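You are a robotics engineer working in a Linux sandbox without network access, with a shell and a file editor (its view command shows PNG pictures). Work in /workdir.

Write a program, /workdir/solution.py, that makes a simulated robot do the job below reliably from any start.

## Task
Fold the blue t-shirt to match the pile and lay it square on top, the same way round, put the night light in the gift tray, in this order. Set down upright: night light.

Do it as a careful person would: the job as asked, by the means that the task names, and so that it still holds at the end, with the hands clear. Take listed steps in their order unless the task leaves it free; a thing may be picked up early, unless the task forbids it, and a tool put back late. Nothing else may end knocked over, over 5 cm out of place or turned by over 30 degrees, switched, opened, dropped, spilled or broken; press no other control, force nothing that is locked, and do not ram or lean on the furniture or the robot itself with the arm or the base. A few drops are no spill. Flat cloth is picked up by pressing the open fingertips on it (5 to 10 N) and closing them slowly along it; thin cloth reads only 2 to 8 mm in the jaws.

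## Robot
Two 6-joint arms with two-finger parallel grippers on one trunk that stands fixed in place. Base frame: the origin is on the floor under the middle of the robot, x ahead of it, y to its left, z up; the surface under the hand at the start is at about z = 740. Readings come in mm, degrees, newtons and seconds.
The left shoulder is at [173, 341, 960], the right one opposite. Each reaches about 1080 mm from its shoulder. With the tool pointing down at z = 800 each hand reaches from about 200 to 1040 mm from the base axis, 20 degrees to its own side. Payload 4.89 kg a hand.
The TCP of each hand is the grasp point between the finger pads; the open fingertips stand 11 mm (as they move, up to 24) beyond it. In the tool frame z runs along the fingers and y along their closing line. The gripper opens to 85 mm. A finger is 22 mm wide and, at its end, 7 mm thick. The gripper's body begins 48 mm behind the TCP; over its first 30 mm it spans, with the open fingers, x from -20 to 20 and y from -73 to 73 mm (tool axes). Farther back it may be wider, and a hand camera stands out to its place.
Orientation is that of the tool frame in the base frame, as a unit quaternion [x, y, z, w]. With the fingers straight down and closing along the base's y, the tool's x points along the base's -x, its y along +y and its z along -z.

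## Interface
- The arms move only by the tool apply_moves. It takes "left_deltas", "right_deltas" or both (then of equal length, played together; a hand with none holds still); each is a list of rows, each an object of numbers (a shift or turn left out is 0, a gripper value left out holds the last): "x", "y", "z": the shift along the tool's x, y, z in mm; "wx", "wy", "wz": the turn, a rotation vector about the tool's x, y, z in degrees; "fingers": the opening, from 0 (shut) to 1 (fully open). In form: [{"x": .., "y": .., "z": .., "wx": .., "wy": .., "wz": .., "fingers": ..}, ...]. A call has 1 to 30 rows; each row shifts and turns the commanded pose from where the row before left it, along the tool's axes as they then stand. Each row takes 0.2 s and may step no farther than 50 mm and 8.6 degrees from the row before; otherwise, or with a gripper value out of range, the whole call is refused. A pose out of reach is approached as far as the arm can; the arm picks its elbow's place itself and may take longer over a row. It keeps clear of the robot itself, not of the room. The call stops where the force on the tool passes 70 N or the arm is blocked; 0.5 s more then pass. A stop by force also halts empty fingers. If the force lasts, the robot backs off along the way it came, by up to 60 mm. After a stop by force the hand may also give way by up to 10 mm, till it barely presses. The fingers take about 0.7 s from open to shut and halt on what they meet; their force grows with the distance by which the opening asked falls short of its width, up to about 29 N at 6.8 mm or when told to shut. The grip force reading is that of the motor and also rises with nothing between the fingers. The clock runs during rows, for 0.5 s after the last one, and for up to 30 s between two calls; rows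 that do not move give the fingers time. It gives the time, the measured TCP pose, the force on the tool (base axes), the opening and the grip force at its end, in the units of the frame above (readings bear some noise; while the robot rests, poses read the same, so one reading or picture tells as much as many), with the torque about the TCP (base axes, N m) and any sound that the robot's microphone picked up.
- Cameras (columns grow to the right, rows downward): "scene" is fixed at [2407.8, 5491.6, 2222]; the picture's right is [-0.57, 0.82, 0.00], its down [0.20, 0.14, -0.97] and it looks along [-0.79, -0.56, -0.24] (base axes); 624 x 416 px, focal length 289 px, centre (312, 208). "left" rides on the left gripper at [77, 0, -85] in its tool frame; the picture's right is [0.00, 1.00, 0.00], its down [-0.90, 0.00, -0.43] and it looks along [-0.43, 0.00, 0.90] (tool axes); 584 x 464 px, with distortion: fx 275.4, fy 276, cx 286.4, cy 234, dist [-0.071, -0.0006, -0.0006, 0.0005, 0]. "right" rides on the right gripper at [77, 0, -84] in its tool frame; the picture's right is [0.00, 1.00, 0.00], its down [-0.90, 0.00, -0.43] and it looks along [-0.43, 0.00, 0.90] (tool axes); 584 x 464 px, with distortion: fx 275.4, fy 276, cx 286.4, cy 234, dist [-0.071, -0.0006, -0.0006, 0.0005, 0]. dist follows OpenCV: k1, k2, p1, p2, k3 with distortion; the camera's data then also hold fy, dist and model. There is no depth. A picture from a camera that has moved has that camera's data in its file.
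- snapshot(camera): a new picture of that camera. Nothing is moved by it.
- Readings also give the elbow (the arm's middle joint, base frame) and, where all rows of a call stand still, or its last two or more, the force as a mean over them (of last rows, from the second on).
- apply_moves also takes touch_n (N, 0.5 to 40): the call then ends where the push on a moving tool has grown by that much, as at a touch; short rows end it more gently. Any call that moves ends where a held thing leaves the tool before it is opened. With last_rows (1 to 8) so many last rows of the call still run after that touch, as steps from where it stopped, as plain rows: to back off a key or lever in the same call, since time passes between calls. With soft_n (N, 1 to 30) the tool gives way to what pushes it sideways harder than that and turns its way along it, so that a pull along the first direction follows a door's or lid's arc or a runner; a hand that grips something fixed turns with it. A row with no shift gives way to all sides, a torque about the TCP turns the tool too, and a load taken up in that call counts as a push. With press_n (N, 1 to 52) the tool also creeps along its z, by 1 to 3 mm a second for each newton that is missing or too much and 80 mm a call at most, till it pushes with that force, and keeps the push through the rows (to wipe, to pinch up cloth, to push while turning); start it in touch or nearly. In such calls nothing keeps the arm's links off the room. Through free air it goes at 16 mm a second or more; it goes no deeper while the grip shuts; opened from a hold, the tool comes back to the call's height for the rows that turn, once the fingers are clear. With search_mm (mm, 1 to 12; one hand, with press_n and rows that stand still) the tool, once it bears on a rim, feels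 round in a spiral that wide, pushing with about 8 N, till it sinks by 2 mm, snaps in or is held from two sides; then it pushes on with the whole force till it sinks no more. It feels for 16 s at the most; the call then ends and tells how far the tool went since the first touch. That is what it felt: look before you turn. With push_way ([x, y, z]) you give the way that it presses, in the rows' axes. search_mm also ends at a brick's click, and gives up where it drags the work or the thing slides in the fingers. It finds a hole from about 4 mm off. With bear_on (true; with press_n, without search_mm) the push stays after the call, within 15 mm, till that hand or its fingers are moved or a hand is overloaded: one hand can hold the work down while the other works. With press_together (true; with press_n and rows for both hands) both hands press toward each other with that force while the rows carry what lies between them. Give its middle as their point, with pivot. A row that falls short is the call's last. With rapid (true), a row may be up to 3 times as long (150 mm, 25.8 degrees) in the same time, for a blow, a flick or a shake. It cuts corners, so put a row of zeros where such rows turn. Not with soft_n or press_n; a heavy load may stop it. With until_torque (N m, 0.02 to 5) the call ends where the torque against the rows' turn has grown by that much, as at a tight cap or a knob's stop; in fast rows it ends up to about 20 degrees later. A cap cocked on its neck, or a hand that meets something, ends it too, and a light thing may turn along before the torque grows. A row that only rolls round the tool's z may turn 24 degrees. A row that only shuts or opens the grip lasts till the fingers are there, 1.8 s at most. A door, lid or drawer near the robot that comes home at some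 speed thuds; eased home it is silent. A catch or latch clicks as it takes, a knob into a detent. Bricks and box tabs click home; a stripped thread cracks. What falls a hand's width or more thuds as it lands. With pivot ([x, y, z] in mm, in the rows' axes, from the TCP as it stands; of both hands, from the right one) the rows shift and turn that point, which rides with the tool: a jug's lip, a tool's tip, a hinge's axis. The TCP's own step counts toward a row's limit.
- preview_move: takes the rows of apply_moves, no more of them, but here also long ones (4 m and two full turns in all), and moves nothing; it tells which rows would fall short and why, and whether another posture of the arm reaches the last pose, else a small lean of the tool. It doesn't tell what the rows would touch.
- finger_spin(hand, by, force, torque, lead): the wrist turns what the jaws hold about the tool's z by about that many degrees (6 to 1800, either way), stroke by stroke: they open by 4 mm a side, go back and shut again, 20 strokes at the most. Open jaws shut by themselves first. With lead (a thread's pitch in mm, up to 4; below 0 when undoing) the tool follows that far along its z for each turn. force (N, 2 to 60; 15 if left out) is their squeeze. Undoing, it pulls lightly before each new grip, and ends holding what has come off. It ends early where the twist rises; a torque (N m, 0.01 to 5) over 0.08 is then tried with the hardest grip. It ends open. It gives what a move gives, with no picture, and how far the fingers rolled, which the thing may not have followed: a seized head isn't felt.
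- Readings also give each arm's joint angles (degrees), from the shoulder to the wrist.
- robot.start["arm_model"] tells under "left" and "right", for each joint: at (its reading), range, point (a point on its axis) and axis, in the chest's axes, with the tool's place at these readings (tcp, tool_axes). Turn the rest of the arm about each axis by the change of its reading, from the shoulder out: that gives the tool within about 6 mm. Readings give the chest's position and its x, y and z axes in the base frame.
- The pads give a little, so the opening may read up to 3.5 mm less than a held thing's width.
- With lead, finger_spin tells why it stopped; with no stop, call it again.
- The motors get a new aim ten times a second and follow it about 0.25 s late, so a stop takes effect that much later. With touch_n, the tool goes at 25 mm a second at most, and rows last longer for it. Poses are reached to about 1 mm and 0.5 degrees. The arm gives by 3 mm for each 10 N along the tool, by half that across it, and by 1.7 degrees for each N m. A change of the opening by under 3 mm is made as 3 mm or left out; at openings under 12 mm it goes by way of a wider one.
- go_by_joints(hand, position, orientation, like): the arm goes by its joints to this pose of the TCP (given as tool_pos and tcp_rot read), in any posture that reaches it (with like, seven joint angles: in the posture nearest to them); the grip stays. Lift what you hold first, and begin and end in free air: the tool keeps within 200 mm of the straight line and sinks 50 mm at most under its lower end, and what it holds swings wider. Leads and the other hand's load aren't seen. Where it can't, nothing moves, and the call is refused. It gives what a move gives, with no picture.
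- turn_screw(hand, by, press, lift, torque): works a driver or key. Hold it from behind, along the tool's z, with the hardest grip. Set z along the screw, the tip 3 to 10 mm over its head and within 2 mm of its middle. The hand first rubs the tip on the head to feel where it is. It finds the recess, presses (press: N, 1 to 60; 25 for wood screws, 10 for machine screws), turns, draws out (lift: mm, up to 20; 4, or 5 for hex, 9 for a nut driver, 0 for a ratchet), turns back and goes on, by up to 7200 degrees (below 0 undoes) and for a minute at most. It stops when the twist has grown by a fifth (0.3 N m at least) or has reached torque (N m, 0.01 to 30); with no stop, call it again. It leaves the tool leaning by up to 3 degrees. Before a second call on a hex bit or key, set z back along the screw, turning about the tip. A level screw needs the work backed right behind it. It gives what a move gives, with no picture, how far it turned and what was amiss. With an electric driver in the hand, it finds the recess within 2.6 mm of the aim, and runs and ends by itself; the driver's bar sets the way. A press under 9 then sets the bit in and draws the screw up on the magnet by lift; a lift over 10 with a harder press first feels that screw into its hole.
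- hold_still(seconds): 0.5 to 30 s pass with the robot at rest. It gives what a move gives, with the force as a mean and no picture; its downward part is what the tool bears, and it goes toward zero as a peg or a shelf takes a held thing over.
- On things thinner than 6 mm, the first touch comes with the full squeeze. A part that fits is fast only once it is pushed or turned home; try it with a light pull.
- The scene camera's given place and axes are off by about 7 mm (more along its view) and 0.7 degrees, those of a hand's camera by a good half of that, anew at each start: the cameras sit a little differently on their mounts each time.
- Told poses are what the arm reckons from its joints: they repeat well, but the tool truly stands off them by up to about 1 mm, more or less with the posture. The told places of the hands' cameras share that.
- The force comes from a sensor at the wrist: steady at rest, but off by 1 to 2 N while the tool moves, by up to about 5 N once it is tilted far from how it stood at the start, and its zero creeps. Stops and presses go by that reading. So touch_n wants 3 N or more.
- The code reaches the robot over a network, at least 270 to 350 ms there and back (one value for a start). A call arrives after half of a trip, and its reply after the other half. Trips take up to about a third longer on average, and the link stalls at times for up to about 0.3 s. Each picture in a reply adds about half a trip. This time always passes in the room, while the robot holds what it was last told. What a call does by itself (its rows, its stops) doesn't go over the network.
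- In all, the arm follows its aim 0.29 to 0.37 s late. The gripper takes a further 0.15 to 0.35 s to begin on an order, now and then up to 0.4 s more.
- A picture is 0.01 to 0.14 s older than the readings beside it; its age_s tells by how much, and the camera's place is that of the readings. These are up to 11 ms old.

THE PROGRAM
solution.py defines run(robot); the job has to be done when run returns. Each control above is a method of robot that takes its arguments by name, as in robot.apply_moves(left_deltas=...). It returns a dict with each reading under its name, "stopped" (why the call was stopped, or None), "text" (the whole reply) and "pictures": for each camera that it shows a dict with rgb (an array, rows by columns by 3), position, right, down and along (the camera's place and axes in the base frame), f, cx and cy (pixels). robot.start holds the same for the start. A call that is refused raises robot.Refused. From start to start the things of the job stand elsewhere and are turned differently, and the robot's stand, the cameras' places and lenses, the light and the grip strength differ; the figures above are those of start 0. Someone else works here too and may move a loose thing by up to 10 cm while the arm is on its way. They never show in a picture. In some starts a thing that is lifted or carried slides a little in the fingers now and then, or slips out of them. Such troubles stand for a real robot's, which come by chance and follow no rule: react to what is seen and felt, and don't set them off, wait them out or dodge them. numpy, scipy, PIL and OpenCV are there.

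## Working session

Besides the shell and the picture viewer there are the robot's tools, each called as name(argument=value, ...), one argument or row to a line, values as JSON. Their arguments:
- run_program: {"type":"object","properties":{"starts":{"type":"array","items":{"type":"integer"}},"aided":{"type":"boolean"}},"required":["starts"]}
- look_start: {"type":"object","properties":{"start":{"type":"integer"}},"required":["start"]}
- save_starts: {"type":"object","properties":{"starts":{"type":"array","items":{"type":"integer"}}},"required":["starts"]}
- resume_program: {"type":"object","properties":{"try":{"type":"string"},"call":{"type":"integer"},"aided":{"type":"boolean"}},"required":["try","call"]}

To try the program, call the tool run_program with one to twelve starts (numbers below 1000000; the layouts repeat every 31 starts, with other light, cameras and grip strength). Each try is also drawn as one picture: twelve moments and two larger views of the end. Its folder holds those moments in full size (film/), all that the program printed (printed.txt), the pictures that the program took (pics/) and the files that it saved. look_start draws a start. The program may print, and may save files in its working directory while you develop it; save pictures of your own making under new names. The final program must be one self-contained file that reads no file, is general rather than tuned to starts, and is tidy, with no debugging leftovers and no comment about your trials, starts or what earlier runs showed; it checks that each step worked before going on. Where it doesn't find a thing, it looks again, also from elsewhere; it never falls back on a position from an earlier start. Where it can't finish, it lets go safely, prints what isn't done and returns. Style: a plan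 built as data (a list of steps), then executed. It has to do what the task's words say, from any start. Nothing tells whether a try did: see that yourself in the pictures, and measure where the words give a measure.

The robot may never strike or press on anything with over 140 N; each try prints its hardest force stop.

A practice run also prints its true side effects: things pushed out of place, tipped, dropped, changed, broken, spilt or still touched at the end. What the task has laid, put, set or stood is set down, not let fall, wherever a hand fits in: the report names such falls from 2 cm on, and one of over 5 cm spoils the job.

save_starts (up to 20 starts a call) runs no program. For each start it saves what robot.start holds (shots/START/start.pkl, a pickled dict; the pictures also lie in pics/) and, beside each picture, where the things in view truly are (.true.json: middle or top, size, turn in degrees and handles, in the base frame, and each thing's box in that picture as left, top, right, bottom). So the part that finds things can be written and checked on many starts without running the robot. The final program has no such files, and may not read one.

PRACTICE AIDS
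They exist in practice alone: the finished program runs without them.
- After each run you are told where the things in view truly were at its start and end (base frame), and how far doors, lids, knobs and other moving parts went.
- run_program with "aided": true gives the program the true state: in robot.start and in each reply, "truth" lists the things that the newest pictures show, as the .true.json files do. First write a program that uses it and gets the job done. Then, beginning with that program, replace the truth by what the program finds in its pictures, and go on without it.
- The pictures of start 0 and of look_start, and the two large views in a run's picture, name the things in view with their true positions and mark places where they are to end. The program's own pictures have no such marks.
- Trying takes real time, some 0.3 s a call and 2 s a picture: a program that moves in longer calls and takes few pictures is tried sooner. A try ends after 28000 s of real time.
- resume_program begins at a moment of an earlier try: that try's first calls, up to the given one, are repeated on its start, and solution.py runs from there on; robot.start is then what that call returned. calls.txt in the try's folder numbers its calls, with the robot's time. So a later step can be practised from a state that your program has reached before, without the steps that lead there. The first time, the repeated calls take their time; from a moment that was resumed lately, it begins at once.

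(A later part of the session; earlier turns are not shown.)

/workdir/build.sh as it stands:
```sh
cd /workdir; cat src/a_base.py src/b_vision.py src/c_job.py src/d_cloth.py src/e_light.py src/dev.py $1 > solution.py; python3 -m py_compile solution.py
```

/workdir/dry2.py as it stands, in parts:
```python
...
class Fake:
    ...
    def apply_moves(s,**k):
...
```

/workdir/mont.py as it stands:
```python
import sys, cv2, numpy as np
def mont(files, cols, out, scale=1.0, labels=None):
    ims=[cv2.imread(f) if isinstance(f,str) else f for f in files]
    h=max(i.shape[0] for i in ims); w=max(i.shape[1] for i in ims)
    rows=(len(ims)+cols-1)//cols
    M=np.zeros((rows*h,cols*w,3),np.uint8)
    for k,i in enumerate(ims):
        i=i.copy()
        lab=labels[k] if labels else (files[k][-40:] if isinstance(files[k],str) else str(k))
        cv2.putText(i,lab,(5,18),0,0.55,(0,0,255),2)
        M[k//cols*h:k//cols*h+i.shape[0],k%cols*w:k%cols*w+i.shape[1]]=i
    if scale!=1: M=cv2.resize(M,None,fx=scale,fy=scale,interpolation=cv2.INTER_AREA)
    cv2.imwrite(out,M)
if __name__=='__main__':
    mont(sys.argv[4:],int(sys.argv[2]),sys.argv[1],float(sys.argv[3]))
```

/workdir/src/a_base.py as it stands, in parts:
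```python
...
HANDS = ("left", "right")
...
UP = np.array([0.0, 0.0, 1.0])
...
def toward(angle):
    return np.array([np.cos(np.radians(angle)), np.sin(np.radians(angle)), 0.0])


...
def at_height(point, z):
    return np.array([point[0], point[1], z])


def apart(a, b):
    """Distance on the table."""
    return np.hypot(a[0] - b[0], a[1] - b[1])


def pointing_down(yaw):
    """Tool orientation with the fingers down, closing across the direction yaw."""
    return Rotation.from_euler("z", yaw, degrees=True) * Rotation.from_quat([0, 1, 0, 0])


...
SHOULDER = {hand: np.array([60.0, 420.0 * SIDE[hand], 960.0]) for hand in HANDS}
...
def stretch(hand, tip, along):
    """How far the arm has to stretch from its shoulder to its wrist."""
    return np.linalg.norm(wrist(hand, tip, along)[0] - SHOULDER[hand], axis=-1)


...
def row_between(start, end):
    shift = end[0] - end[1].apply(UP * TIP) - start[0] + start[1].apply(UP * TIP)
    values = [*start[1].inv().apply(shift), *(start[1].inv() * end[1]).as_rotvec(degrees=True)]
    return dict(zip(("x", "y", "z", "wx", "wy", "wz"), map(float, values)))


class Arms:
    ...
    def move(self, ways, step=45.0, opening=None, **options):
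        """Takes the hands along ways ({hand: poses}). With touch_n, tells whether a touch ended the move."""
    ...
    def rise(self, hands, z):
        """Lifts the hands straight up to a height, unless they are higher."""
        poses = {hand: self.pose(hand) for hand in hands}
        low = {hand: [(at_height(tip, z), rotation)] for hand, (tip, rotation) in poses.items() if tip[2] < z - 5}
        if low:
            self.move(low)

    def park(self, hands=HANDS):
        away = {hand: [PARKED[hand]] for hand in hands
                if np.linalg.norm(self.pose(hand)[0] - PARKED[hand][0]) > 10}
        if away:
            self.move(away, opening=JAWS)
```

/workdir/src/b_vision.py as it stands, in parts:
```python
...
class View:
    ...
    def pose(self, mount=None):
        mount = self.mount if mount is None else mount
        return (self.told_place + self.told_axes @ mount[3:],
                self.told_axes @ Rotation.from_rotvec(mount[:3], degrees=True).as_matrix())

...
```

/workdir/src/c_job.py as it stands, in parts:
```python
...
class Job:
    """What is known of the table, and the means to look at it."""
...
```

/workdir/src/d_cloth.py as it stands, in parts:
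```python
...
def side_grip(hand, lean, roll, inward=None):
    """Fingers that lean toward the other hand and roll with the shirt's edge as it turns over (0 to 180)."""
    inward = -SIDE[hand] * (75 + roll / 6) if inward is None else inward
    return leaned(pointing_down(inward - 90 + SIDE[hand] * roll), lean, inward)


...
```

```bash
cd /workdir; cat src/e_light.py; cat src/dev.py
```

```text
# ---------------------------------------------------------------- the night light

DOME_LEVEL, LYING_LEVEL, RIM_LEVEL = TABLE + 36, TABLE + 20, TABLE + 20
DOME_AREAS, TRAY_AREAS = (300.0, 3200.0), (8e3, 24e3)
TRAY_FLOOR = 4.0
GRIP_LEVEL = TABLE + 10         # of the fingertips, on the night light's foot
LIGHT_OPENING = 70.0
DOME_AHEAD = 10.0               # from where a lying night light is held to the middle of its dome
OVER_TABLE, OVER_RIM = 16.0, 44.0       # how high the night light is carried
HANDOVER = np.array([820.0, 0.0, DOME_LEVEL])
RIGHTING = {hand: np.array([530.0, 80.0 * SIDE[hand], LYING_LEVEL]) for hand in HANDS}


def find_anywhere(job, what, colour, level, areas):
    """A patch that the overviews show whole, off the shirts with their print."""
    for views in job.overviews():
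        shirts = patches(views, blueness, level, (FOLDED_AREAS[0], np.inf))
        found = [patch for view in views for patch in patches([view], colour, level, (areas[0] / 2, areas[1]))
                 if patch.whole and all(shirt.distance(patch.middle) > -20 for shirt in shirts)]
        if found:
            return max(found, key=lambda patch: patch.area / len(patch.outline) ** 2).middle
    raise Trouble(f"the {what} is not to be seen")


def locate(job, what, colour, place, level, areas, distance):
    """The patch of a thing and a view of it: where it was last seen, or else anywhere on the table."""
    if place is not None:
        try:
            return job.find(what, colour, place, areas, distance)
        except Trouble:
            pass
    return job.find(what, colour, find_anywhere(job, what, colour, level, areas), areas, distance)


def fallen_heading(view, dome):
    """The heading from foot to dome if the night light lies: only then its white foot outshines the table."""
    white, angles = view.rgb.min(axis=2), range(0, 360, 3)
    back, across = (steps[..., None] for steps in np.meshgrid(np.arange(19.0, 33.0, 2), np.arange(-14.0, 15.0, 2)))
    feet = [view.sample(white, Frame(dome, angle).point(-back, across)).mean() for angle in angles]
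    around = np.array([[dome + toward(angle) * radius for angle in angles] for radius in (50, 70, 90, 110)])
    trace_text(f"foot {max(feet):.0f} table {np.percentile(view.sample(white, around), 90):.0f}")  #DEV
    return angles[np.argmax(feet)] if max(feet) > np.percentile(view.sample(white, around), 90) else None


def find_light(job):
    """Notes where the night light is, and whether it has fallen over."""
    dome, view = locate(job, "night light", yellowness, job.light, DOME_LEVEL, DOME_AREAS, 260)
    job.fallen = fallen_heading(view, dome.middle)
    job.light = view.land(view.rays_to(dome.middle[None]), DOME_LEVEL if job.fallen is None else LYING_LEVEL)[0]
    trace_text(f"light {job.light} {dome.area:.0f} fallen {job.fallen}")  #DEV


def find_tray(job):
    job.tray = locate(job, "tray", redness, job.tray and job.tray.middle, RIM_LEVEL, TRAY_AREAS, 300)[0]
    job.tray.middle = box_round(job.tray, 0).frame.origin
    trace_text(f"tray {job.tray.middle} {box_round(job.tray, 0).frame.heading:.0f}")  #DEV


def dome_in(job, view):
    """The middle of the dome, as a view shows it on the level where it was."""
    dome = nearest(patches([view], yellowness, job.light[2], DOME_AREAS), job.light, 150)
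    if not dome:
        raise Trouble("the night light is not where it was")
    trace_text(f"dome {dome.middle} {dome.area:.0f}")  #DEV
    return dome.middle


def finger_room(job, middle, yaw, opening):
    """How far open fingers round a point keep from the tray's rim, up to what is ample."""
    corners = [Frame(middle, yaw).point(u, v * (opening + FINGER) / 2) for u in (-11, 11) for v in (-1, 1)]
    distances = [job.tray.distance(corner) for corner in corners] if job.tray else [np.inf]
    return min(16, max(min(distances), -max(distances) - 4))


def light_grip(job, hand, goal):
    """One orientation in which a hand reaches the night light and its goal, the fingers clear of the tray's rim."""
    farthest = at_height(max(job.light, goal, key=lambda place: apart(place, SHOULDER[hand])), GRIP_LEVEL)
    yaws = heading(farthest - SHOULDER[hand]) + np.array([0, 20, -20, 40, -40, 60, -60, 80, -80])
    yaw = max(yaws, key=lambda yaw: finger_room(job, job.light, yaw, LIGHT_OPENING))
    return within_reach(hand, farthest, pointing_down(yaw))


def take_light(job, hand, grip, offset=UP * (GRIP_LEVEL - DOME_LEVEL), opening=LIGHT_OPENING):
    """Comes down on the night light, following it with the camera, and grips it at an offset from its dome."""
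    arms = job.arms
    arms.rise(HANDS, TABLE + 130)
    arms.park([OTHER[hand]])
    for up in (130, 65):
        for _ in range(4):
            arms.move({hand: [(job.light + offset + UP * up, grip)]}, opening=opening)
            before, job.light = job.light, dome_in(job, job.photo(hand))
            if apart(before, job.light) < 10:
                break
    if arms.move({hand: [(job.light + offset, grip)]}, touch_n=6):
        raise Trouble("the fingers met something on their way down")
    arms.set_jaws([hand], 0)
    if not 25 < arms.width(hand) < 62:
        raise Trouble("the hand has not got the night light")
    arms.holding.add(hand)


def carry(job, hand, way):
    """Takes the night light along a way, and notes how far it has come even if it slips."""
    try:
        job.arms.move({hand: way}, step=30)
    finally:
        job.light = at_height(job.arms.pose(hand)[0], DOME_LEVEL)


def set_down(job, hand, floor=0.0):
    """Lowers the night light till it rests on a floor of about that height over the table, and lets go."""
    arms = job.arms
    tip, grip = arms.pose(hand)
    if not arms.move({hand: [(at_height(tip, GRIP_LEVEL + floor + 5), grip)]}, step=4, touch_n=4):
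        arms.move({hand: [(at_height(tip, GRIP_LEVEL + floor - 8), grip)]}, step=1.5, touch_n=4)
    arms.set_jaws([hand], arms.width(hand) + 18)
    arms.rise([hand], TABLE + 130)


def shift_light(job, hand, place):
    """Takes the night light to another place on the table, just off its top."""
    grip = light_grip(job, hand, place)
    take_light(job, hand, grip)
    carry(job, hand, [(at_height(point, GRIP_LEVEL + OVER_TABLE), grip) for point in (job.light, place)])
    set_down(job, hand)


def light_clearance(job):
    """How far the night light stands from where the hands and sleeves go."""
    find_light(job)
    u, v = job.shirt.frame.local(job.light)
    return np.hypot(max(abs(u - job.shirt.sleeve_tip[0] + 30) - 90, 0), max(abs(v) - job.shirt.sleeve_tip[1], 0))


def clear_shirt(job):
    if light_clearance(job) < 70:
        side = np.sign(job.shirt.frame.local(job.light)[1])
        shift_light(job, nearer_hand(job.light), job.light + job.shirt.frame.v * side * 130)


def check_clear(job):
    if light_clearance(job) < 70:
        raise Trouble("the night light stands in the way")


def fetch_fallen_light(job, hand):
    """Takes the lying night light, by its sides or its ends, to where a hand can lean both ways along it."""
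    outward = heading(job.light - SHOULDER[hand])
    along, across = (outward + wrap(job.fallen + turn - outward, 180) for turn in (0, 90))
    offset = UP * (GRIP_LEVEL - LYING_LEVEL) - toward(job.fallen) * DOME_AHEAD
    yaw, opening = max((along, 58.0), (across, 76.0), key=lambda hold: finger_room(job, job.light + offset, *hold))
    grip = within_reach(hand, job.light + offset, pointing_down(yaw))
    take_light(job, hand, grip, offset, opening)
    turned = Rotation.from_euler("z", heading(RIGHTING[hand] - SHOULDER[hand]) - along, degrees=True) * grip
    carry(job, hand, [(job.light + offset + UP * OVER_RIM, grip), (at_height(HANDOVER, GRIP_LEVEL + OVER_TABLE), grip),
                      (at_height(RIGHTING[hand], GRIP_LEVEL + OVER_TABLE), turned)])
    set_down(job, hand)


def ready_for_righting(job, hand):
    place = RIGHTING[hand]
    return apart(job.light, place) < 45 and abs(wrap(job.fallen - heading(place - SHOULDER[hand]), 180)) < 30


def stand_light_up(job):
    """Grips a fallen night light with the hand leaned over its dome, and swings it onto its foot."""
    find_tray(job)
    find_light(job)
    hand = nearer_hand(job.light)
    if job.fallen is not None and not ready_for_righting(job, hand):
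        fetch_fallen_light(job, hand)
        find_light(job)
    if job.fallen is None:
        return
    if not ready_for_righting(job, hand):
        raise Trouble("the night light has rolled away")
    outward = heading(job.light - SHOULDER[hand])
    yaw = outward + wrap(job.fallen - outward, 180)
    first, last = (leaned(pointing_down(yaw), lean, yaw) for lean in (-58, 32))
    if abs(wrap(job.fallen - yaw)) > 90:
        first, last = last, first
    take_light(job, hand, first, first.apply(UP) * 9 - toward(job.fallen) * DOME_AHEAD)
    tip = job.arms.pose(hand)[0] + UP * 26
    carry(job, hand, [(tip, first), (tip, last)])
    set_down(job, hand)
    find_light(job)


def check_standing(job):
    if job.fallen is not None:
        raise Trouble("the night light lies on its side")


def within_hands_reach(job):
    """Can the hand on the tray's side take the night light from where it stands, and straight to the tray?"""
    hand = nearer_hand(job.tray.middle)
    return SIDE[hand] * job.light[1] > -120 and job.light[0] > min(HANDOVER[0], job.tray.middle[0]) - 120


def hand_light_over(job):
    if not within_hands_reach(job):
        shift_light(job, nearer_hand(job.light), HANDOVER)
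        find_light(job)


def check_handover(job):
    check_standing(job)
    if not within_hands_reach(job):
        raise Trouble("the night light is out of reach")


def tray_is_under(job, hand):
    """Does the tray's floor show all round the place under the hand?"""
    view, tip = job.photo(hand), job.arms.pose(hand)[0]
    ring = np.array([[at_height(tip, TABLE + 4) + toward(angle) * radius for angle in range(0, 360, 10)]
                     for radius in (32, 40)])
    shown = (view.sample(view.clear, ring) > 0.99) & (np.linalg.norm(
        np.cross(unit(tip + UP * 16 - view.pose()[0]), ring - view.pose()[0]), axis=-1) > 45)
    red = view.sample(redness(view.rgb), ring) > 1
    trace_text(f"under {shown.sum()} {red[shown].mean():.2f}")  #DEV
    return shown.any() and red[shown].mean() > 0.8


def dome_height(job):
    """How high over the table two views put the middle of the dome."""
    views = [job.look(nearer_hand(job.light), job.light, 260, slant=slant) for slant in (0, 46)]
    sights = [(view, view.rays_to(dome_in(job, view)[None])) for view in views]
    height = min(range(60), key=lambda up: apart(*(view.land(ray, TABLE + up)[0] for view, ray in sights)))  #DEV
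    trace_text(f"dome height {height}")  #DEV
    return min(range(60), key=lambda up: apart(*(view.land(ray, TABLE + up)[0] for view, ray in sights)))


def light_is_in_tray(job):
    """Does the night light stand on the tray's floor, neither lying nor tipped on the rim?"""
    find_tray(job)
    return job.fallen is None and job.tray.distance(job.light) < -20 and dome_height(job) < 44


def put_light_in_tray(job):
    if light_is_in_tray(job):
        return
    goal = job.tray.middle
    hand = nearer_hand(goal)
    grip = light_grip(job, hand, goal)
    take_light(job, hand, grip)
    start = job.light
    stations = [(start, OVER_RIM), (goal, OVER_RIM)]
    if abs(start[1] - goal[1]) > 220:
        beside = goal + toward(90) * np.sign(start[1] - goal[1]) * 220
        stations[:1] = [(start, OVER_TABLE), (start + (beside - start) * 0.7, OVER_TABLE), (beside, OVER_RIM)]
    way = [(at_height(point, GRIP_LEVEL + up), grip) for point, up in stations]
    carry(job, hand, way)
    if not tray_is_under(job, hand):
        carry(job, hand, way[::-1])
        set_down(job, hand)
        raise Trouble("the tray is not where it was")
    set_down(job, hand, TRAY_FLOOR)


def check_tray(job):
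    find_light(job)
    if not light_is_in_tray(job):
        raise Trouble("the night light does not stand upright in the tray")


# ---------------------------------------------------------------- the plan

@dataclass
class Step:
    name: str
    act: object
    check: object = None
    arguments: tuple = ()
    back: int = 0               # how many steps to go back after a trouble


PLAN = [
    Step("find the shirt and its pile", survey),
    Step("make room round the shirt", clear_shirt, check_clear),
    Step("fold the right side in", fold_side, check_side, (-1,)),
    Step("fold the left side in", fold_side, check_side, (1,)),
    Step("fold the shirt in half", fold_in_half, check_size),
    Step("turn the folded shirt round", turn_pack, check_turn),
    Step("lay the shirt on the pile", lay_on_pile, check_laid),
    Step("smooth the shirt", smooth, check_pile),
    Step("have the night light upright", stand_light_up, check_standing),
    Step("bring the night light within reach", hand_light_over, check_handover, back=1),
    Step("stand the night light in the tray", put_light_in_tray, check_tray, back=2),
]
ATTEMPTS = 5


def let_go(job):
    """Sets down whatever the hands hold and takes them out of the way."""
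    arms = job.arms
    poses = {hand: arms.pose(hand) for hand in arms.holding}
    arms.holding = set()
    with suppress(Trouble):
        if poses:
            arms.move({hand: [(at_height(tip, TABLE + 4), rotation)] for hand, (tip, rotation) in poses.items()},
                      step=5, touch_n=4)
    with suppress(Trouble):
        for hand in HANDS:
            arms.set_jaws([hand], min(arms.width(hand) + 16, JAWS))
        arms.rise(HANDS, TABLE + 150)
        arms.park()


def attempt(job, step):
    """Does a step and checks it. Tells whether it went well."""
    trace_text(f"== {step.name}")  #DEV
    try:
        step.act(job, *step.arguments)
        if step.check:
            step.check(job, *step.arguments)
    except Trouble as trouble:
        print(f"{step.name}: {trouble}")
        return False
    return True


def run(robot):
    job = Job(robot)
    index, failures = 0, Counter()
    while index < len(PLAN):
        if attempt(job, PLAN[index]):
            index += 1
            continue
        failures[index] += 1
        if failures[index] == ATTEMPTS:
            break
        let_go(job)
        index -= PLAN[index].back
    let_go(job)
    undone = job.flaws + [step.name for step in PLAN[index:]]
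    print("Not done: " + "; ".join(undone) if undone else "Done.")


import time as _time, inspect as _inspect
_T0=_time.time()
np.set_printoptions(precision=1,suppress=True,linewidth=250,legacy='1.25')
_F=open('trace.txt','w')
def trace_text(t):
    import re
    print('  ',re.sub(r'(\.\d)\d{3,}',r'\1',t).replace('frame=Frame(origin=array','').replace('Frame(origin=array',''),file=_F,flush=True)
def trace(arms,rows,options):
    r=arms.readings
    who=[f.function for f in _inspect.stack()[2:7] if f.function not in('move','press','run','perform')][:2]
    print('%6.1f r%4.0f %-22s'%(r['time_s'],_time.time()-_T0,'<'.join(who)),*['| %s %s F%s w%.1f g%.0f'%(h[0].upper(),arms.pose(h)[0].round(),np.round(r[h+'_ft_force']),arms.width(h),r[h+'_grip_force']) for h in rows],options or '',r['stopped'] or '',file=_F,flush=True)
def trace_photo(job,cams=()):
    for c in cams or PHOTOS: job.robot.snapshot(camera=c)
PHOTOS=()
def trace_truth(job):
    for t in getattr(job,'truth',None) or []:
        if t['name']=='blue t-shirt': trace_text('TRUTH '+str({k:v for k,v in t.items() if k not in('name','box')}).replace('.0',''))
        if t['name']=='folded blue t-shirt': trace_text('PILE '+str({k:t[k] for k in('name','centre','yaw')}))
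def _photo(self, hand):
    r=self.robot.snapshot(camera=hand); self.truth=r.get('truth')
    return View(hand, r["pictures"][hand], self.mounts[hand])
Job.photo=_photo
def side_views(job,c,hand='right'):
    for yaw in (-90,):
        rot=leaned(pointing_down(yaw),55,yaw)
        tip=at_height(c,800)-toward(yaw)*150+UP*40
        try:
            job.arms.move({hand:[(tip+UP*90,rot),(tip,rot)]},opening=JAWS); job.photo(hand); job.arms.rise([hand],950)
        except Trouble as t: trace_text(str(t))

LOGS={}
def trace_log(job,tag):
    a=job.arms
    r=None
    for c in LOGS.get(tag,()): r=job.robot.snapshot(camera=c)
    if not r: return
    L,R=a.pose('left')[0],a.pose('right')[0]; F=Frame((L+R)/2,heading(L-R)-90)
    for t in r.get('truth') or []:
        if t['name']=='blue t-shirt':
            P=np.array(t['own_corners']+[t['neck']]); Q=np.c_[F.local(P),P[:,2]-F.origin[2]].round().astype(int)
            trace_text('%s hem %s %s sleeves %s %s neck %s'%(tag,*Q))
    0 and trace_text('   joints %s %s'%(a.readings.get('left_joint angles'),a.readings.get('right_joint angles')))
```

```bash
cd /workdir; ls runs | tail -30; cat fin2.py; cat ev.py; cat dry2.py
```

```text
050_start99
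051_start99
052_start100
052_start105
052_start124
052_start126
052_start137
052_start19
052_start49
052_start50
052_start78
052_start79
052_start93
052_start99
053_start49
054_start49
055_start49
056_start49
057_start49
058_start21
058_start22
058_start23
058_start24
058_start25
058_start26
058_start27
058_start28
058_start29
058_start30
061_start23
"""python3 fin2.py RUN [starts]: last top view of the pile of each start, rectified, with the true pile's box"""
import sys,glob,cv2,json,numpy as np,re,viz
from mont import mont
exec(open('src/a_base.py').read()+open('src/b_vision.py').read())
def trace_text(t): pass
ims=[];lab=[]
for d in sorted(glob.glob('runs/%s_*'%sys.argv[1]),key=lambda d:int(d.split('start')[-1])):
    if sys.argv[2:] and d.split('start')[-1] not in sys.argv[2:]: continue
    best=None
    for f in sorted(glob.glob(d+'/pics/*right.png'))[::-1]:
        j=json.load(open(f[:-4]+'.json'))
        if not(1125<j['position'][2]<1200 and j['position'][1]<-250): continue
        v=View('right',viz.load(f),np.zeros(6))
        P=[p for p in patches([v],blueness,790,(25e3,80e3)) if p.whole and apart(p.middle,j['position'])<70]
        if P: best=(f,v,P[0]); break
    if not best: continue
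    f,v,p=best; v.rgb=np.asarray(viz.load(f)['rgb'],np.float32)
    b=box_round(p,0); s=np.arange(-160,160,0.7); g=b.frame.point(-s[:,None,None]+0*s[None,:,None],-s[None,:,None]+0*s[:,None,None],10)
    im=v.sample(v.rgb,g)[...,::-1].clip(0,255).astype('u1').copy()
    ims.append(im); lab.append(d.split('_')[-1]+' %.0fx%.0f'%(b.length,b.width))
mont(ims,4,'tmp/m1.png',1,labels=lab)
"""python3 ev.py RUN: the last TRUTH of each start in the true pile frame"""
import sys,glob,json,ast,numpy as np
for d in sorted(glob.glob('runs/%s*'%sys.argv[1]),key=lambda d:int(d.split('start')[-1])):
    n=int(d.split('start')[-1])%31
    L=[l for l in open(d+'/trace.txt') if 'TRUTH' in l]
    if not L or n>30: continue
    t=ast.literal_eval(L[-1].split('TRUTH')[1].strip())
    T=[ast.literal_eval(l.split('PILE')[1].strip()) for l in open(d+'/trace.txt') if 'PILE' in l][-2:]
    if not T: continue
    p=max([t for t in T if t['name']=='folded blue t-shirt'],key=lambda t:t['centre'][2]); a=np.radians(p['yaw']+90)
    R=np.array([[np.cos(a),-np.sin(a)],[np.sin(a),np.cos(a)]]); f=lambda P:((np.array(P)[...,:2]-p['centre'][:2])@R).round().astype(int)
    print(d[-8:],'ctr',f(t['centre']),'corners',*f(t['corners']),'hem',*f(t['own_corners'][:2]),'neck',f(t['neck']),t['neck'][2],'top',t['top_z'])
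"""kinematic dry run with a crude renderer"""
import sys,os,json,pickle,viz
src=open('solution.py').read().replace("open('trace.txt','w')","open('tmp/drytrace.txt','w')"); exec(src)
class Fake:
    class Refused(Exception): pass
    def __init__(s,L):
        s.L=L; s.start={k:v for k,v in L['start'].items() if k!='pictures'}; s.st=dict(s.start); s.t=0; s.stage=0; s.held=None; s.worst=[1e9,0]; s.calls=0; s.j7=dict(left=0,right=0); s.jr=dict(left=[0,0],right=[0,0])
    def apply_moves(s,**k):
        s.calls+=1
        for h in HANDS:
            rows=k.get(h+'_deltas') or []
            assert len(rows)<=30
            p=np.array(s.st[h+'_tool_pos']); R=Rotation.from_quat(s.st[h+'_tcp_rot'])
            for r in rows:
                d=np.array([r.get(a,0) for a in 'xyz']); w=np.array([r.get('w'+a,0) for a in 'xyz'])
                assert np.linalg.norm(d)<=50 and (np.linalg.norm(w)<=8.6 or (abs(w[:2]).max()==0 and abs(w[2])<=24)),(d,w)
                p=p+R.apply(d); R=R*Rotation.from_rotvec(w,degrees=True)
                z=R.apply(UP); w1,w2,w3=wrist(h,p+z*TIP,z); lk=unit(w3-w2); mx=-R.apply([1,0,0])
                j7=SIDE[h]*np.degrees(np.arctan2(np.cross(lk,mx)@-z,lk@mx)); s.j7[h]=s.j7[h]+wrap(j7-s.j7[h]); s.jr[h]=[min(s.jr[h][0],s.j7[h]),max(s.jr[h][1],s.j7[h])]
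                if 'fingers' in r:
                    tip=p+R.apply(UP*TIP)
                    s.st[h+'_grip_width']=max(r['fingers']*85,3)
                    if r['fingers']==0 and apart(tip,s.L['light'])<15: s.held=h; s.st[h+'_grip_width']=40
                    elif s.held==h: s.held=None
            if k.get('press_n',0)>6 and rows: p=p-UP*(p+R.apply(UP*TIP)-740)[2]
            s.st[h+'_tool_pos']=p; s.st[h+'_tcp_rot']=R.as_quat()
            if s.held==h: s.L['light']=at_height(p+R.apply(UP*TIP),776)
        s.t+=.2*max(len(k.get(h+'_deltas') or []) for h in HANDS)+1
        s.st.update(time_s=s.t,stopped=None); return dict(s.st)
    def snapshot(s,camera):
        if camera=='scene': return
        h=camera; p=np.array(s.st[h+'_tool_pos']); R=Rotation.from_quat(s.st[h+'_tcp_rot']); L=s.L
        c=dict(position=p+R.apply([77,0,-85]),right=R.apply([0,1,0]),down=R.apply(unit(np.array([-.9,0,-.43]))),along=R.apply(unit(np.array([-.43,0,.9]))),f=275.4,fy=276,cx=286.4,cy=234,dist=np.zeros(5))
        U,V=np.meshgrid(np.arange(584),np.arange(464)); W=((U-286.4)/275.4)[...,None]*c['right']+((V-234)/276)[...,None]*c['down']+c['along']
        im=np.zeros((464,584,3),'u1')+np.array([190,180,165],'u1')
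        def poly(F,pts,z,col):
            P=F.local(c['position']+W*((z-c['position'][2])/np.minimum(W[...,2:],-1e-3)))
            m=np.zeros((1400,1400),'u1'); cv2.fillPoly(m,[np.round(np.array(pts)+700).astype('i4')],1)
            im[cv2.remap(m,(P[...,0]+700).astype('f4'),(P[...,1]+700).astype('f4'),0)>0]=col
        rect=lambda a,b:[(a/2,b/2),(a/2,-b/2),(-a/2,-b/2),(-a/2,b/2)]
        op=[(0,182),(295,182),(283,220),(386,274),(452,145),(498,57),(484,0)]; fo=[(0,107),(470,107),(498,57),(484,0)]
        B=(77,125,184)
        if s.stage<3: poly(L['shirt'],(op if s.stage<2 else fo)+[(u,-v) for u,v in (op if s.stage<1 else fo)[::-1]],743,B)
        elif s.stage==3: poly(s.pack,rect(242,214),754,B)
        poly(L['pile'],rect(240,215),762,B); poly(L['tray'],rect(130,110),760,(200,40,40))
        poly(Frame(L['light'],0),[(20*np.cos(a),20*np.sin(a)) for a in np.arange(0,6.3,.2)],776,(240,210,50))
        im[400:]=20
        c['rgb']=im; return dict(pictures={h:c})
def layout(n):
    T=[]
    for c in ('left','right','scene'): T+=json.load(open(f'shots/{n%31}/pics/000_{c}.true.json'))['things']
    g=lambda k:[t for t in T if t['name']==k][0]
    sh=g('blue t-shirt'); c=np.array(sh['own_corners']); o=at_height((c[0]+c[1])/2,740); p=max([t for t in T if t['name']=='folded blue t-shirt'],key=lambda t:t['centre'][2]); t=g('works tray') if any(t['name']=='works tray' for t in T) else dict(top=[880.,-430,744],yaw=-90)
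    L=dict(shirt=Frame(o,heading(np.array(sh['neck'])-o)),pile=Frame(np.array(p['centre']),p['yaw']+90),tray=Frame(np.array(t['top']),t['yaw']),light=np.array(g('night light')['centre']) if any(t['name']=='night light' for t in T) else np.array([800.,300,768]),start=pickle.load(open(f'shots/{n%31}/start.pkl','rb')))
    if n>=31:
        r=np.random.default_rng(n); d=np.array([r.uniform(-25,25),r.uniform(-35,35),0])
        for k in('shirt','pile','tray'): L[k]=Frame(L[k].origin+d+np.array([*r.uniform(-10,10,2),0]),L[k].heading+r.uniform(-5,5))
        L['light']=L['light']+d
    return L
level_of=lambda *a:775.
collar_end=lambda v,b:1 if abs(wrap(b.frame.heading))<90 else -1
check_laid=lambda j:None
for _s in PLAN:
    if _s.act is lay_on_pile: _s.check=None
fit_mounts=lambda *a:({h:np.zeros(6) for h in HANDS},1)
_perform=attempt
def attempt(job,step):
    F=job.robot; chk=step.check
    def check(job,*a):
        if step.act is fold_side: F.stage=1 if a[0]<0 else 2
        if step.act in(fold_in_half,turn_pack): F.stage=3; F.pack=job.pack.frame
        if step.act is lay_on_pile: F.stage=4
        if chk: chk(job,*a)
    return _perform(job,Step(step.name,step.act,check,step.arguments))
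ATTEMPTS=1
Arms.bear_down=lambda s,f:s.shift(dict.fromkeys(HANDS,-UP*10))
_gap=gap_between_arms
def gap_between_arms(p):
    g=_gap(p); st=sys._getframe(1)
    if st.f_code.co_name=='route' and g<R.worst[0]: R.worst=[g,[f.function for f in _inspect.stack()[3:5]]]
    return g
for n in map(int,sys.argv[1:]):
    R=Fake(layout(n)); print(n,end=' ',flush=True); t=_time.time(); run(R); print('     gap %.0f t %.0f calls %d cpu %.0f'%(R.worst[0],R.t,R.calls,_time.time()-t),R.worst[1],{h:np.round(v) for h,v in R.jr.items()})
```

```bash
cd /workdir; ls runs/058_start27 runs/058_start27/film; cat runs/058_start27/printed.txt; python3 fin2.py 058 27 21 22 28; tail -60 runs/058_start27/calls.txt | cut -c1-170 | head -5; cat src/b_vision.py
```

```text
runs/058_start27:
calls.txt
film
film.png
pics
printed.txt
solution.py

runs/058_start27/film:
00_0s.png
01_27s.png
02_46s.png
03_75s.png
04_99s.png
05_123s.png
06_162s.png
07_194s.png
08_246s.png
09_306s.png
10_358s.png
11_434s.png
Done.
153 329.0 s apply_moves
154 330.2 s apply_moves
155 332.2 s apply_moves
156 332.6 s snapshot
157 335.7 s apply_moves

# ---------------------------------------------------------------- pictures

CAMERA_ON_TOOL = np.array([77.0, 0.0, -85.0 - TIP])
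CLEAR_SIGHT = np.array([-0.18, 0.0, 0.984])     # middle of the view beside the fingers, in tool axes
CELL = 1.5
CHART_X, CHART_Y = np.arange(250.0, 1250.0, CELL), np.arange(-900.0, 900.0, CELL)


def blueness(rgb):
    red, _, blue = np.moveaxis(rgb, -1, 0)
    return (blue - red) / (rgb.sum(axis=-1) + 30) / 0.08


def redness(rgb):
    red, green, blue = np.moveaxis(rgb, -1, 0)
    return (red - green - np.abs(green - blue)) / (rgb.sum(axis=-1) + 30) / 0.16


def yellowness(rgb):
    red, green, blue = np.moveaxis(rgb, -1, 0)
    return (np.minimum(red, green) - blue) / (rgb.sum(axis=-1) + 30) / 0.19


class View:
    """A hand camera's picture. mount is the camera's turn and shift from its told place."""

    def __init__(self, hand, picture, mount):
        self.hand, self.mount = hand, mount
        self.rgb = cv2.GaussianBlur(np.asarray(picture["rgb"], np.float32), (0, 0), 0.7)
        self.told_place = np.array(picture["position"], float)
        self.told_axes = np.array([picture[axis] for axis in ("right", "down", "along")], float).T
        self.lens = np.array([[picture["f"], 0, picture["cx"]],
                              [0, picture.get("fy", picture["f"]), picture["cy"]], [0, 0, 1]])
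        self.distortion = np.array(picture.get("dist", np.zeros(5)), float)
        self.clear = self._not_behind_fingers()

    def _not_behind_fingers(self):
        brightness = self.rgb.max(axis=2)
        hidden = (brightness < 0.55 * np.percentile(brightness, 80)) & (blueness(self.rgb) < 1)
        hidden[:int(self.lens[1, 2]) + 15] = False
        hidden = cv2.morphologyEx(hidden.astype(np.uint8), cv2.MORPH_OPEN, np.ones((5, 5), np.uint8))
        return 1.0 - cv2.dilate(hidden, np.ones((9, 9), np.uint8)).astype(np.float32)

    def pose(self, mount=None):
        mount = self.mount if mount is None else mount
        return (self.told_place + self.told_axes @ mount[3:],
                self.told_axes @ Rotation.from_rotvec(mount[:3], degrees=True).as_matrix())

    def rays_to(self, points):
        """Rays to points, in the camera's axes."""
        place, axes = self.pose()
        return (points - place) @ axes

    def land(self, rays, z, mount=None):
        """Where rays meet the level z."""
        place, axes = self.pose(mount)
        ways = rays @ axes.T
        return place + ways * (z - place[2]) / ways[:, 2:]

    def sample(self, image, points):
        """An image's values at a grid of points; zero outside the picture."""
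        x, y, depth = np.moveaxis(self.rays_to(points), -1, 0)
        x, y = x / np.maximum(depth, 1), y / np.maximum(depth, 1)
        k1, k2, p1, p2, k3 = self.distortion
        r2 = x * x + y * y
        gain = 1 + r2 * (k1 + r2 * (k2 + r2 * k3))
        columns = self.lens[0, 2] + self.lens[0, 0] * (x * gain + 2 * p1 * x * y + p2 * (r2 + 2 * x * x))
        rows = self.lens[1, 2] + self.lens[1, 1] * (y * gain + 2 * p2 * x * y + p1 * (r2 + 2 * y * y))
        columns = np.where((depth > 1) & (r2 < 3.5), columns, -9)
        return cv2.remap(image, columns.astype(np.float32), rows.astype(np.float32), cv2.INTER_LINEAR)


@dataclass
class Patch:
    """A patch of one colour, as seen from above."""
    outline: np.ndarray
    visible: np.ndarray         # for each point of the outline: is it a true edge, not that of the view?
    middle: np.ndarray
    area: float

    @property
    def whole(self):
        return self.visible.mean() > 0.97

    def distance(self, point):
        """From the patch to a point; negative inside."""
        outline = self.outline[:, :2].astype(np.float32)
        return -cv2.pointPolygonTest(outline, (float(point[0]), float(point[1])), True)


def patches(views, colour, z, areas):
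    """The patches of a colour that views show on the level z, of an area between two bounds."""
    grid = np.stack(np.broadcast_arrays(CHART_X[None], CHART_Y[:, None], z), axis=-1)
    votes, count = np.zeros(grid.shape[:2]), np.zeros(grid.shape[:2])
    for view in views:
        seen = view.sample(view.clear, grid) > 0.99
        votes += seen * np.clip(view.sample(colour(view.rgb), grid), 0, 2)
        count += seen
    unseen = cv2.dilate((count == 0).astype(np.uint8), np.ones((7, 7), np.uint8))
    mask = cv2.morphologyEx((votes > count).astype(np.uint8), cv2.MORPH_OPEN, np.ones((3, 3), np.uint8))
    found = []
    for contour in cv2.findContours(mask, cv2.RETR_EXTERNAL, cv2.CHAIN_APPROX_NONE)[0]:
        moments = cv2.moments(contour)
        if areas[0] < moments["m00"] * CELL ** 2 < areas[1]:
            columns, rows = contour[:, 0].T
            middle = grid[0, 0] + np.array([moments["m10"], moments["m01"], 0]) / moments["m00"] * CELL
            found.append(Patch(grid[rows, columns], unseen[rows, columns] == 0, middle, moments["m00"] * CELL ** 2))
    return found


def nearest(found, point, within):
    return min((patch for patch in found if apart(patch.middle, point) < within),
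               key=lambda patch: apart(patch.middle, point), default=None)


def fit_mounts(edges, z):
    """The cameras' mounts with which all views of one outline on the level z agree.

    edges lists (view, rays to the outline, the outline's normals). Also gives the share that agrees.
    """
    spread = np.array(([0.5] * 3 + [4.0] * 3) * 2)

    def mounts(guess):
        return dict(zip(HANDS, (guess[:6], guess[6:])))

    def landed(guess):
        return [view.land(rays, z, mounts(guess)[view.hand])[:, :2] for view, rays, _ in edges]

    def misfits(guess):
        points = landed(guess)
        across = [np.sum((points[a][own] - points[b][their]) * edges[b][2][their], axis=1) / 5
                  for a, b, own, their in pairs]
        return np.concatenate(across + [guess / spread])

    guess = np.zeros(12)
    for radius in (35, 20, 10, 5, 4):
        points, pairs, agreeing = landed(guess), [], [np.zeros(len(rays), bool) for _, rays, _ in edges]
        for b, tree in enumerate(map(cKDTree, points)):
            for a in set(range(len(edges))) - {b}:
                distance, their = tree.query(points[a])
                own = (distance < radius) & (np.sum(edges[a][2] * edges[b][2][their], axis=1) > 0.9)
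                pairs.append((a, b, own, their[own]))
                agreeing[a] |= own
        guess = least_squares(misfits, guess, loss="soft_l1", x_scale=spread, max_nfev=8).x
    return mounts(guess), min(own.mean() for own in agreeing)


def edge_of(view, patch):
    """Rays to a patch's visible edge, and the edge's normals."""
    tangents = np.roll(patch.outline, 5, axis=0) - np.roll(patch.outline, -5, axis=0)
    normals = np.cross(tangents, UP)[:, :2] / (np.linalg.norm(tangents, axis=1, keepdims=True) + 1e-9)
    return view, view.rays_to(patch.outline[patch.visible][::3]), normals[patch.visible][::3]


def level_of(views, middle, levels):
    """The level on which two views of the print on a folded shirt agree best."""
    def agreement(z):
        span = np.arange(-70.0, 70.0, CELL)
        grid = np.stack(np.broadcast_arrays(middle[0] + span[None], middle[1] + span[:, None], z), axis=-1)
        first, second = (view.sample(view.rgb[..., 0].copy(), grid).ravel() for view in views)
        return np.corrcoef(first, second)[0, 1]
    return max(levels, key=agreement)


def border(points, axis, sign, start, end):
    """The outermost line of an outline (local points) on one side of an axis, between start and end across it."""
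    across = points[:, 1 - axis]
    bands = np.linspace(start, end, max(int((end - start) / 10), 1) + 1)
    extremes = [np.max(sign * points[(across >= low) & (across <= high), axis], initial=-np.inf)
                for low, high in zip(bands, bands[1:])]
    if not np.isfinite(np.median(extremes)):
        raise Trouble("the cloth has not the shape it should have")
    return sign * np.median(extremes)


@dataclass
class Box:
    """A rectangle round a patch, and the patch's outline in its frame."""
    frame: Frame
    length: float
    width: float
    outline: np.ndarray = None


def box_along(patch, angle):
    """The rectangle round a patch whose u axis has a given heading."""
    frame = Frame(patch.middle, angle)
    points = frame.local(patch.outline)
    low, high = points.min(axis=0), points.max(axis=0)
    return Box(Frame(frame.point(*(low + high) / 2), angle), *(high - low), points - (low + high) / 2)


def box_round(patch, rough_heading):
    """The tightest rectangle round a patch, its u axis the one nearest to rough_heading."""
    angle = cv2.minAreaRect(patch.outline[:, :2].astype(np.float32))[2]
    return box_along(patch, rough_heading + wrap(angle - rough_heading, 90))


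def tapered_box(patch, rough_heading):
    """The rectangle round a patch whose sides need not be parallel, along its middle line."""
    box = box_round(patch, rough_heading)
    points, reach = box.frame.local(patch.outline), 0.3 * box.length
    near, far = (np.mean([border(points, 1, side, u - 20, u + 20) for side in (1, -1)]) for u in (-reach, reach))
    return box_along(patch, box.frame.heading + heading((2 * reach, far - near)))


def mirror_line(patch):
    """The heading of the line through a patch's middle about which it is most nearly symmetric."""
    tree = cKDTree(patch.outline[:, :2])

    def misfit(angle):
        frame = Frame(patch.middle, angle)
        points = patch.outline[::6]
        mirrored = points - 2 * frame.local(points)[:, 1:] * frame.v
        return np.minimum(tree.query(mirrored[:, :2])[0], 20).mean()

    rough = min(np.arange(-90.0, 90.0, 2.0), key=misfit)
    return min(rough + np.arange(-2.0, 2.0, 0.1), key=misfit)


def collar_end(view, box):
    """+1 or -1: the end of a folded shirt's u axis at which the dark ring of the collar shows."""
    def ring(sign):
        u, v = np.meshgrid(sign * (box.length / 2 - np.arange(25.0, 115.0, CELL)), np.arange(-75.0, 75.0, CELL))
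        rgb = view.sample(view.rgb, box.frame.point(u[..., None], v[..., None]))
        shade = cv2.GaussianBlur(np.log(rgb[..., 2] + 1), (0, 0), 1.5)
        lines = cv2.morphologyEx(shade, cv2.MORPH_BLACKHAT, np.ones((13, 13), np.uint8))
        printed = cv2.dilate((blueness(rgb) < 1.5).astype(np.uint8), np.ones((17, 17), np.uint8))
        return np.percentile(lines * (printed == 0), 94)
    trace_text(f"ring {ring(1):.4f} {ring(-1):.4f}")  #DEV
    return max((1, -1), key=ring)
```

View /workdir/tmp/m1.png

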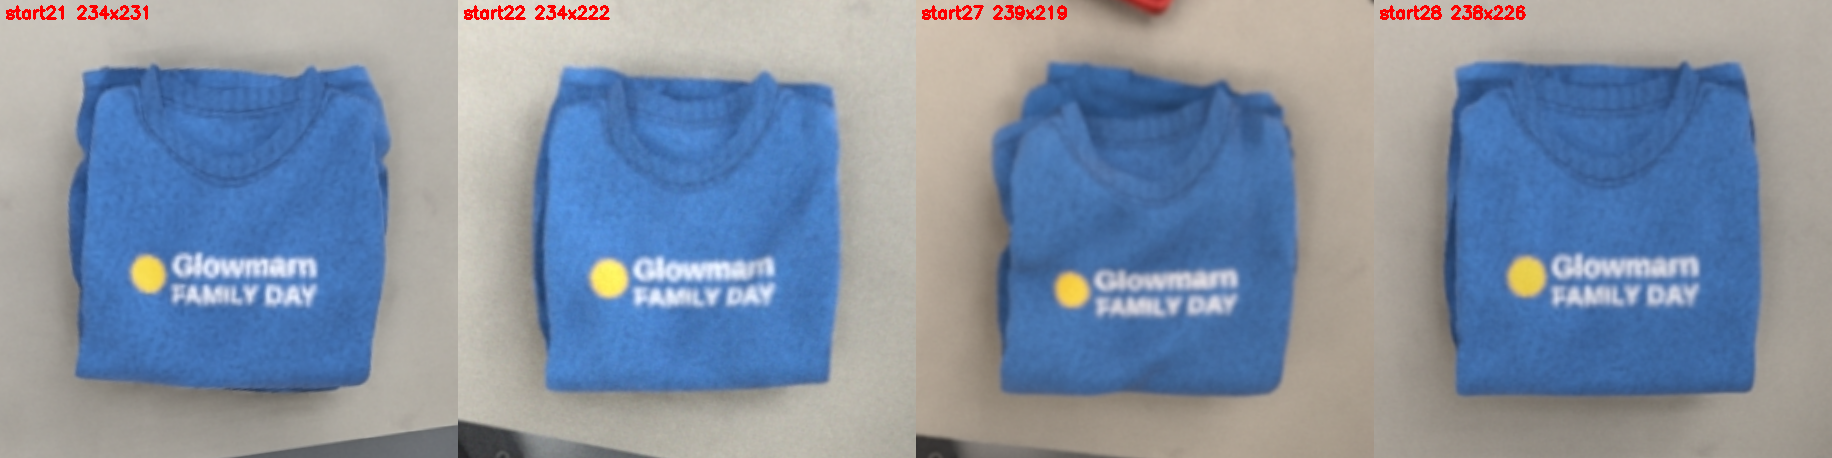

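```bash
cd /workdir; grep -l "getcwd\|environ" x*.py e*.py; cat x11.py; cat x8.py; cat v11.sh
cat > x13.py <<'EOF'

def run(robot):
    job=Job(robot); a=job.arms
    global FULL_STRETCH
    a.rise(HANDS,950); a.park()
    a.move({'right':[(np.array([480.,-700,1020]),pointing_down(0))]})
    d=toward(-54); S=at_height(SHOULDER['left'],850)
    R=side_grip('left',63,180,-55)
    a.move({'left':[(S+d*900+UP*100,side_grip('left',40,90,-55)),(S+d*1060,R)]})
    FULL_STRETCH=900
    for r in (1080,1090,1095,1100,1103,1106,1110,1115,1125):
        tip=S+d*r
        row=row_between(a.pose('left'),(tip,R))
        pv=robot.preview_move(left_deltas=[row])
        rep=robot.apply_moves(left_deltas=[row,{}]); a.readings.update(rep)
        p,q=a.pose('left')
        print(r,'want stretch %.1f'%stretch('left',tip,R.apply(UP)),'got %.1f'%apart(p,S),p,'stretch %.1f'%stretch('left',p,q.apply(UP)),'ang %.1f'%np.degrees((q.inv()*R).magnitude()),rep['left_joint angles'],rep['time_s'],rep['stopped'],'|',pv['text'][:200])
    a.move({'left':[(S+d*1000,R)]})
EOF
bash build.sh x13.py
```

```text
LOGS={k:('left',) for k in ()}
def run(robot):
    job=Job(robot); arms=job.arms
    job.mounts={k:np.array(v) for k,v in zip(HANDS,MOUNTS)}
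    job.pile=PILE; arms.holding=set(HANDS)
    pack=Box(None,PL,219); along = pack.length / 2 - INSET
    left, right = (at_height(arms.pose(hand)[0]+toward(-SIDE[hand]*75)*1.5,TABLE) for hand in HANDS)
    line, half_span = Frame((left + right) / 2, heading(left - right) - 90), apart(left, right) / 2
    hang = pack.length - INSET
    clear = job.pile.frame.origin[2] - TABLE + hang + 45
    arms.move(hanging_ways(line, [(15, 60, 30)], half_span + 4), step=35)
    trace_log(job, "raised")
    arms.move(hanging_ways(line, [(60, 130, 60), (120, hang + 15, 90), (120, clear, 90)], half_span + 7), step=35)
    trace_log(job, "free")
    half_span = draw_taut(job)
    trace_log(job, "taut")
    start, end = -pack.length / 2 - 13, along - 5
    stations = [(start, hang + 45, 90), (start, hang, 90), (start + 25, hang - 22, 100), (start + 55, hang - 48, 110),
                ((start + end) / 2 + 35, hang / 2 - 10, 135), (end - 4, 34, 180)]
    line = Frame(job.pile.frame.point(0, LAY_ASIDE), job.pile.frame.heading)
    arms.move(hanging_ways(line, stations[:1], half_span), step=35)
    trace_log(job, "over")
    arms.move(hanging_ways(line, stations[1:], half_span), step=25)
    arms.move(hanging_ways(line, [(end, 21, 180)], draw_taut(job)), step=25)
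    release(job, {hand: job.pile.frame.v * SIDE[hand] * 35 for hand in HANDS}, opening=18)
    smooth(job)
    comb_collar(job); comb_collar(job)
    check_pile(job); side_views(job,job.pile.frame.origin)
MOUNTS=[[ 0.4, -0.2,  0.6,  0.3, -2.2, -2.8],[-0.4,  0.5,  0.1, -0.7,  0.5,  5.8]]
PILE=Box(Frame(np.array([592.3,-436.5,775.]),-3.3),239.5,217.3); PL=245
LOGS={'raised':('left','right'),'taut':('left','right'),'over':('left','right')}
_cp=check_pile
def _chk(job): _cp(job); side_views(job,job.pile.frame.origin)
[s for s in PLAN if s.check is check_pile][0].check=_chk
grep -E "^ +\w+ hem|taut [0-9]|on pile" runs/$1/trace.txt | cut -c1-200; python3 ev.py $1; python3 - $1 <<'P'
import cv2,glob,sys
from mont import mont
fs=sorted(glob.glob('runs/%s/pics/*t.png'%sys.argv[1]))
fs=[f for f in fs if '/000_' not in f]
mont([cv2.imread(f) for f in fs],3,'tmp/m1.png',1,labels=[f[-13:] for f in fs])
P
```

run_program(
  starts=[27],
  aided=true,
)

```text
start 27: the program ran to its end; ended at 29 s after 22 calls; force stops 0; side effects: none; picture: runs/062_start27/film.png
truly, at the start (base frame, mm): blue t-shirt middle [737.0, -100.0, 742.0], its own corners (two of the hem, then the upper outer ends) [[482.0, -288.0, 742.0], [473.0, 77.0, 742.0], [858.0, 177.0, 743.0], [870.0, -371.0, 743.0]], the middle of its top edge [961.0, -95.0, 742.0], 100% lying open; night light middle [793.0, 371.0, 768.0], turned 57.0 degrees; works tray top [887.0, -530.0, 744.0], turned -109.0 degrees; folded blue t-shirt middle [647.0, -575.0, 771.0], turned -92.0 degrees; folded blue t-shirt middle [644.0, -585.0, 750.0], turned -94.0 degrees
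truly, at the end (base frame, mm): blue t-shirt middle [737.0, -100.0, 742.0], its own corners (two of the hem, then the upper outer ends) [[482.0, -288.0, 742.0], [473.0, 77.0, 742.0], [858.0, 177.0, 743.0], [870.0, -371.0, 743.0]], the middle of its top edge [961.0, -95.0, 742.0], 100% lying open; night light middle [793.0, 371.0, 768.0], turned 57.0 degrees; works tray top [887.0, -530.0, 744.0], turned -109.0 degrees; folded blue t-shirt middle [647.0, -575.0, 771.0], turned -92.0 degrees; folded blue t-shirt middle [644.0, -585.0, 750.0], turned -94.0 degrees; gift tray middle [887.0, -530.0, 751.0], turned -109.0 degrees
1080 want stretch 791.1 got 1079.9 [ 694.5 -453.8  850.4] stretch 791.0 ang 0.3 [44.7, 81.8, 0.0, 29.0, 173.7, 81.0, 85.4] 13.7 None | every row is in reach
1090 want stretch 801.2 got 1090.7 [ 700.9 -462.5  849.4] stretch 802.0 ang 0.2 [44.7, 85.1, 0.0, 22.1, 170.0, 80.6, 85.2] 15.4 None | every row is in reach
1095 want stretch 806.3 got 1094.4 [ 703.6 -465.2  849.8] stretch 805.7 ang 0.4 [44.7, 86.4, 0.0, 19.0, 167.7, 80.6, 85.2] 17.0 None | every row is in reach
1100 want stretch 811.3 got 1100.1 [ 706.7 -469.9  850.4] stretch 811.4 ang 0.3 [44.9, 89.0, 0.0, 13.7, 165.6, 81.3, 85.5] 18.7 None | every row is in reach
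1103 want stretch 814.3 got 1103.0 [ 708.5 -472.2  849.7] stretch 814.4 ang 0.2 [44.8, 91.3, 0.0, 9.1, 163.2, 80.7, 85.2] 20.4 None | every row is in reach
1106 want stretch 817.4 got 1105.3 [ 709.2 -474.6  849.5] stretch 816.7 ang 0.4 [44.8, 93.6, 0.0, 3.8, 159.7, 80.8, 85.3] 22.2 None | every row is in reach
1110 want stretch 821.4 got 1105.4 [ 709.3 -474.6  849.7] stretch 816.8 ang 0.4 [44.8, 93.6, 0.0, 3.8, 159.8, 80.8, 85.3] 23.6 None | left hand would fall short: row 1 (row 1: joint 3 at its end (1 is at the shoulder); short by 5.0 mm and 0.0 degrees; no clear posture reaches the last pose from here)
1115 want stretch 826.4 got 1105.1 [ 709.1 -474.4  850.8] stretch 816.4 ang 0.4 [44.8, 93.3, 0.0, 4.2, 159.9, 80.8, 85.3] 25.1 None | left hand would fall short: row 1 (row 1: joint 3 at its end (1 is at the shoulder); short by 10.0 mm and 0.0 degrees; no clear posture reaches the last pose from here)
1125 want stretch 836.5 got 1105.1 [ 709.2 -474.4  850.7] stretch 816.5 ang 0.4 [44.8, 93.4, 0.0, 4.2, 159.9, 80.8, 85.3] 26.6 None | left hand would fall short: row 1 (row 1: joint 3 at its end (1 is at the shoulder); short by 20.0 mm and 0.0 degrees; no clear posture reaches the last pose from here)
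```

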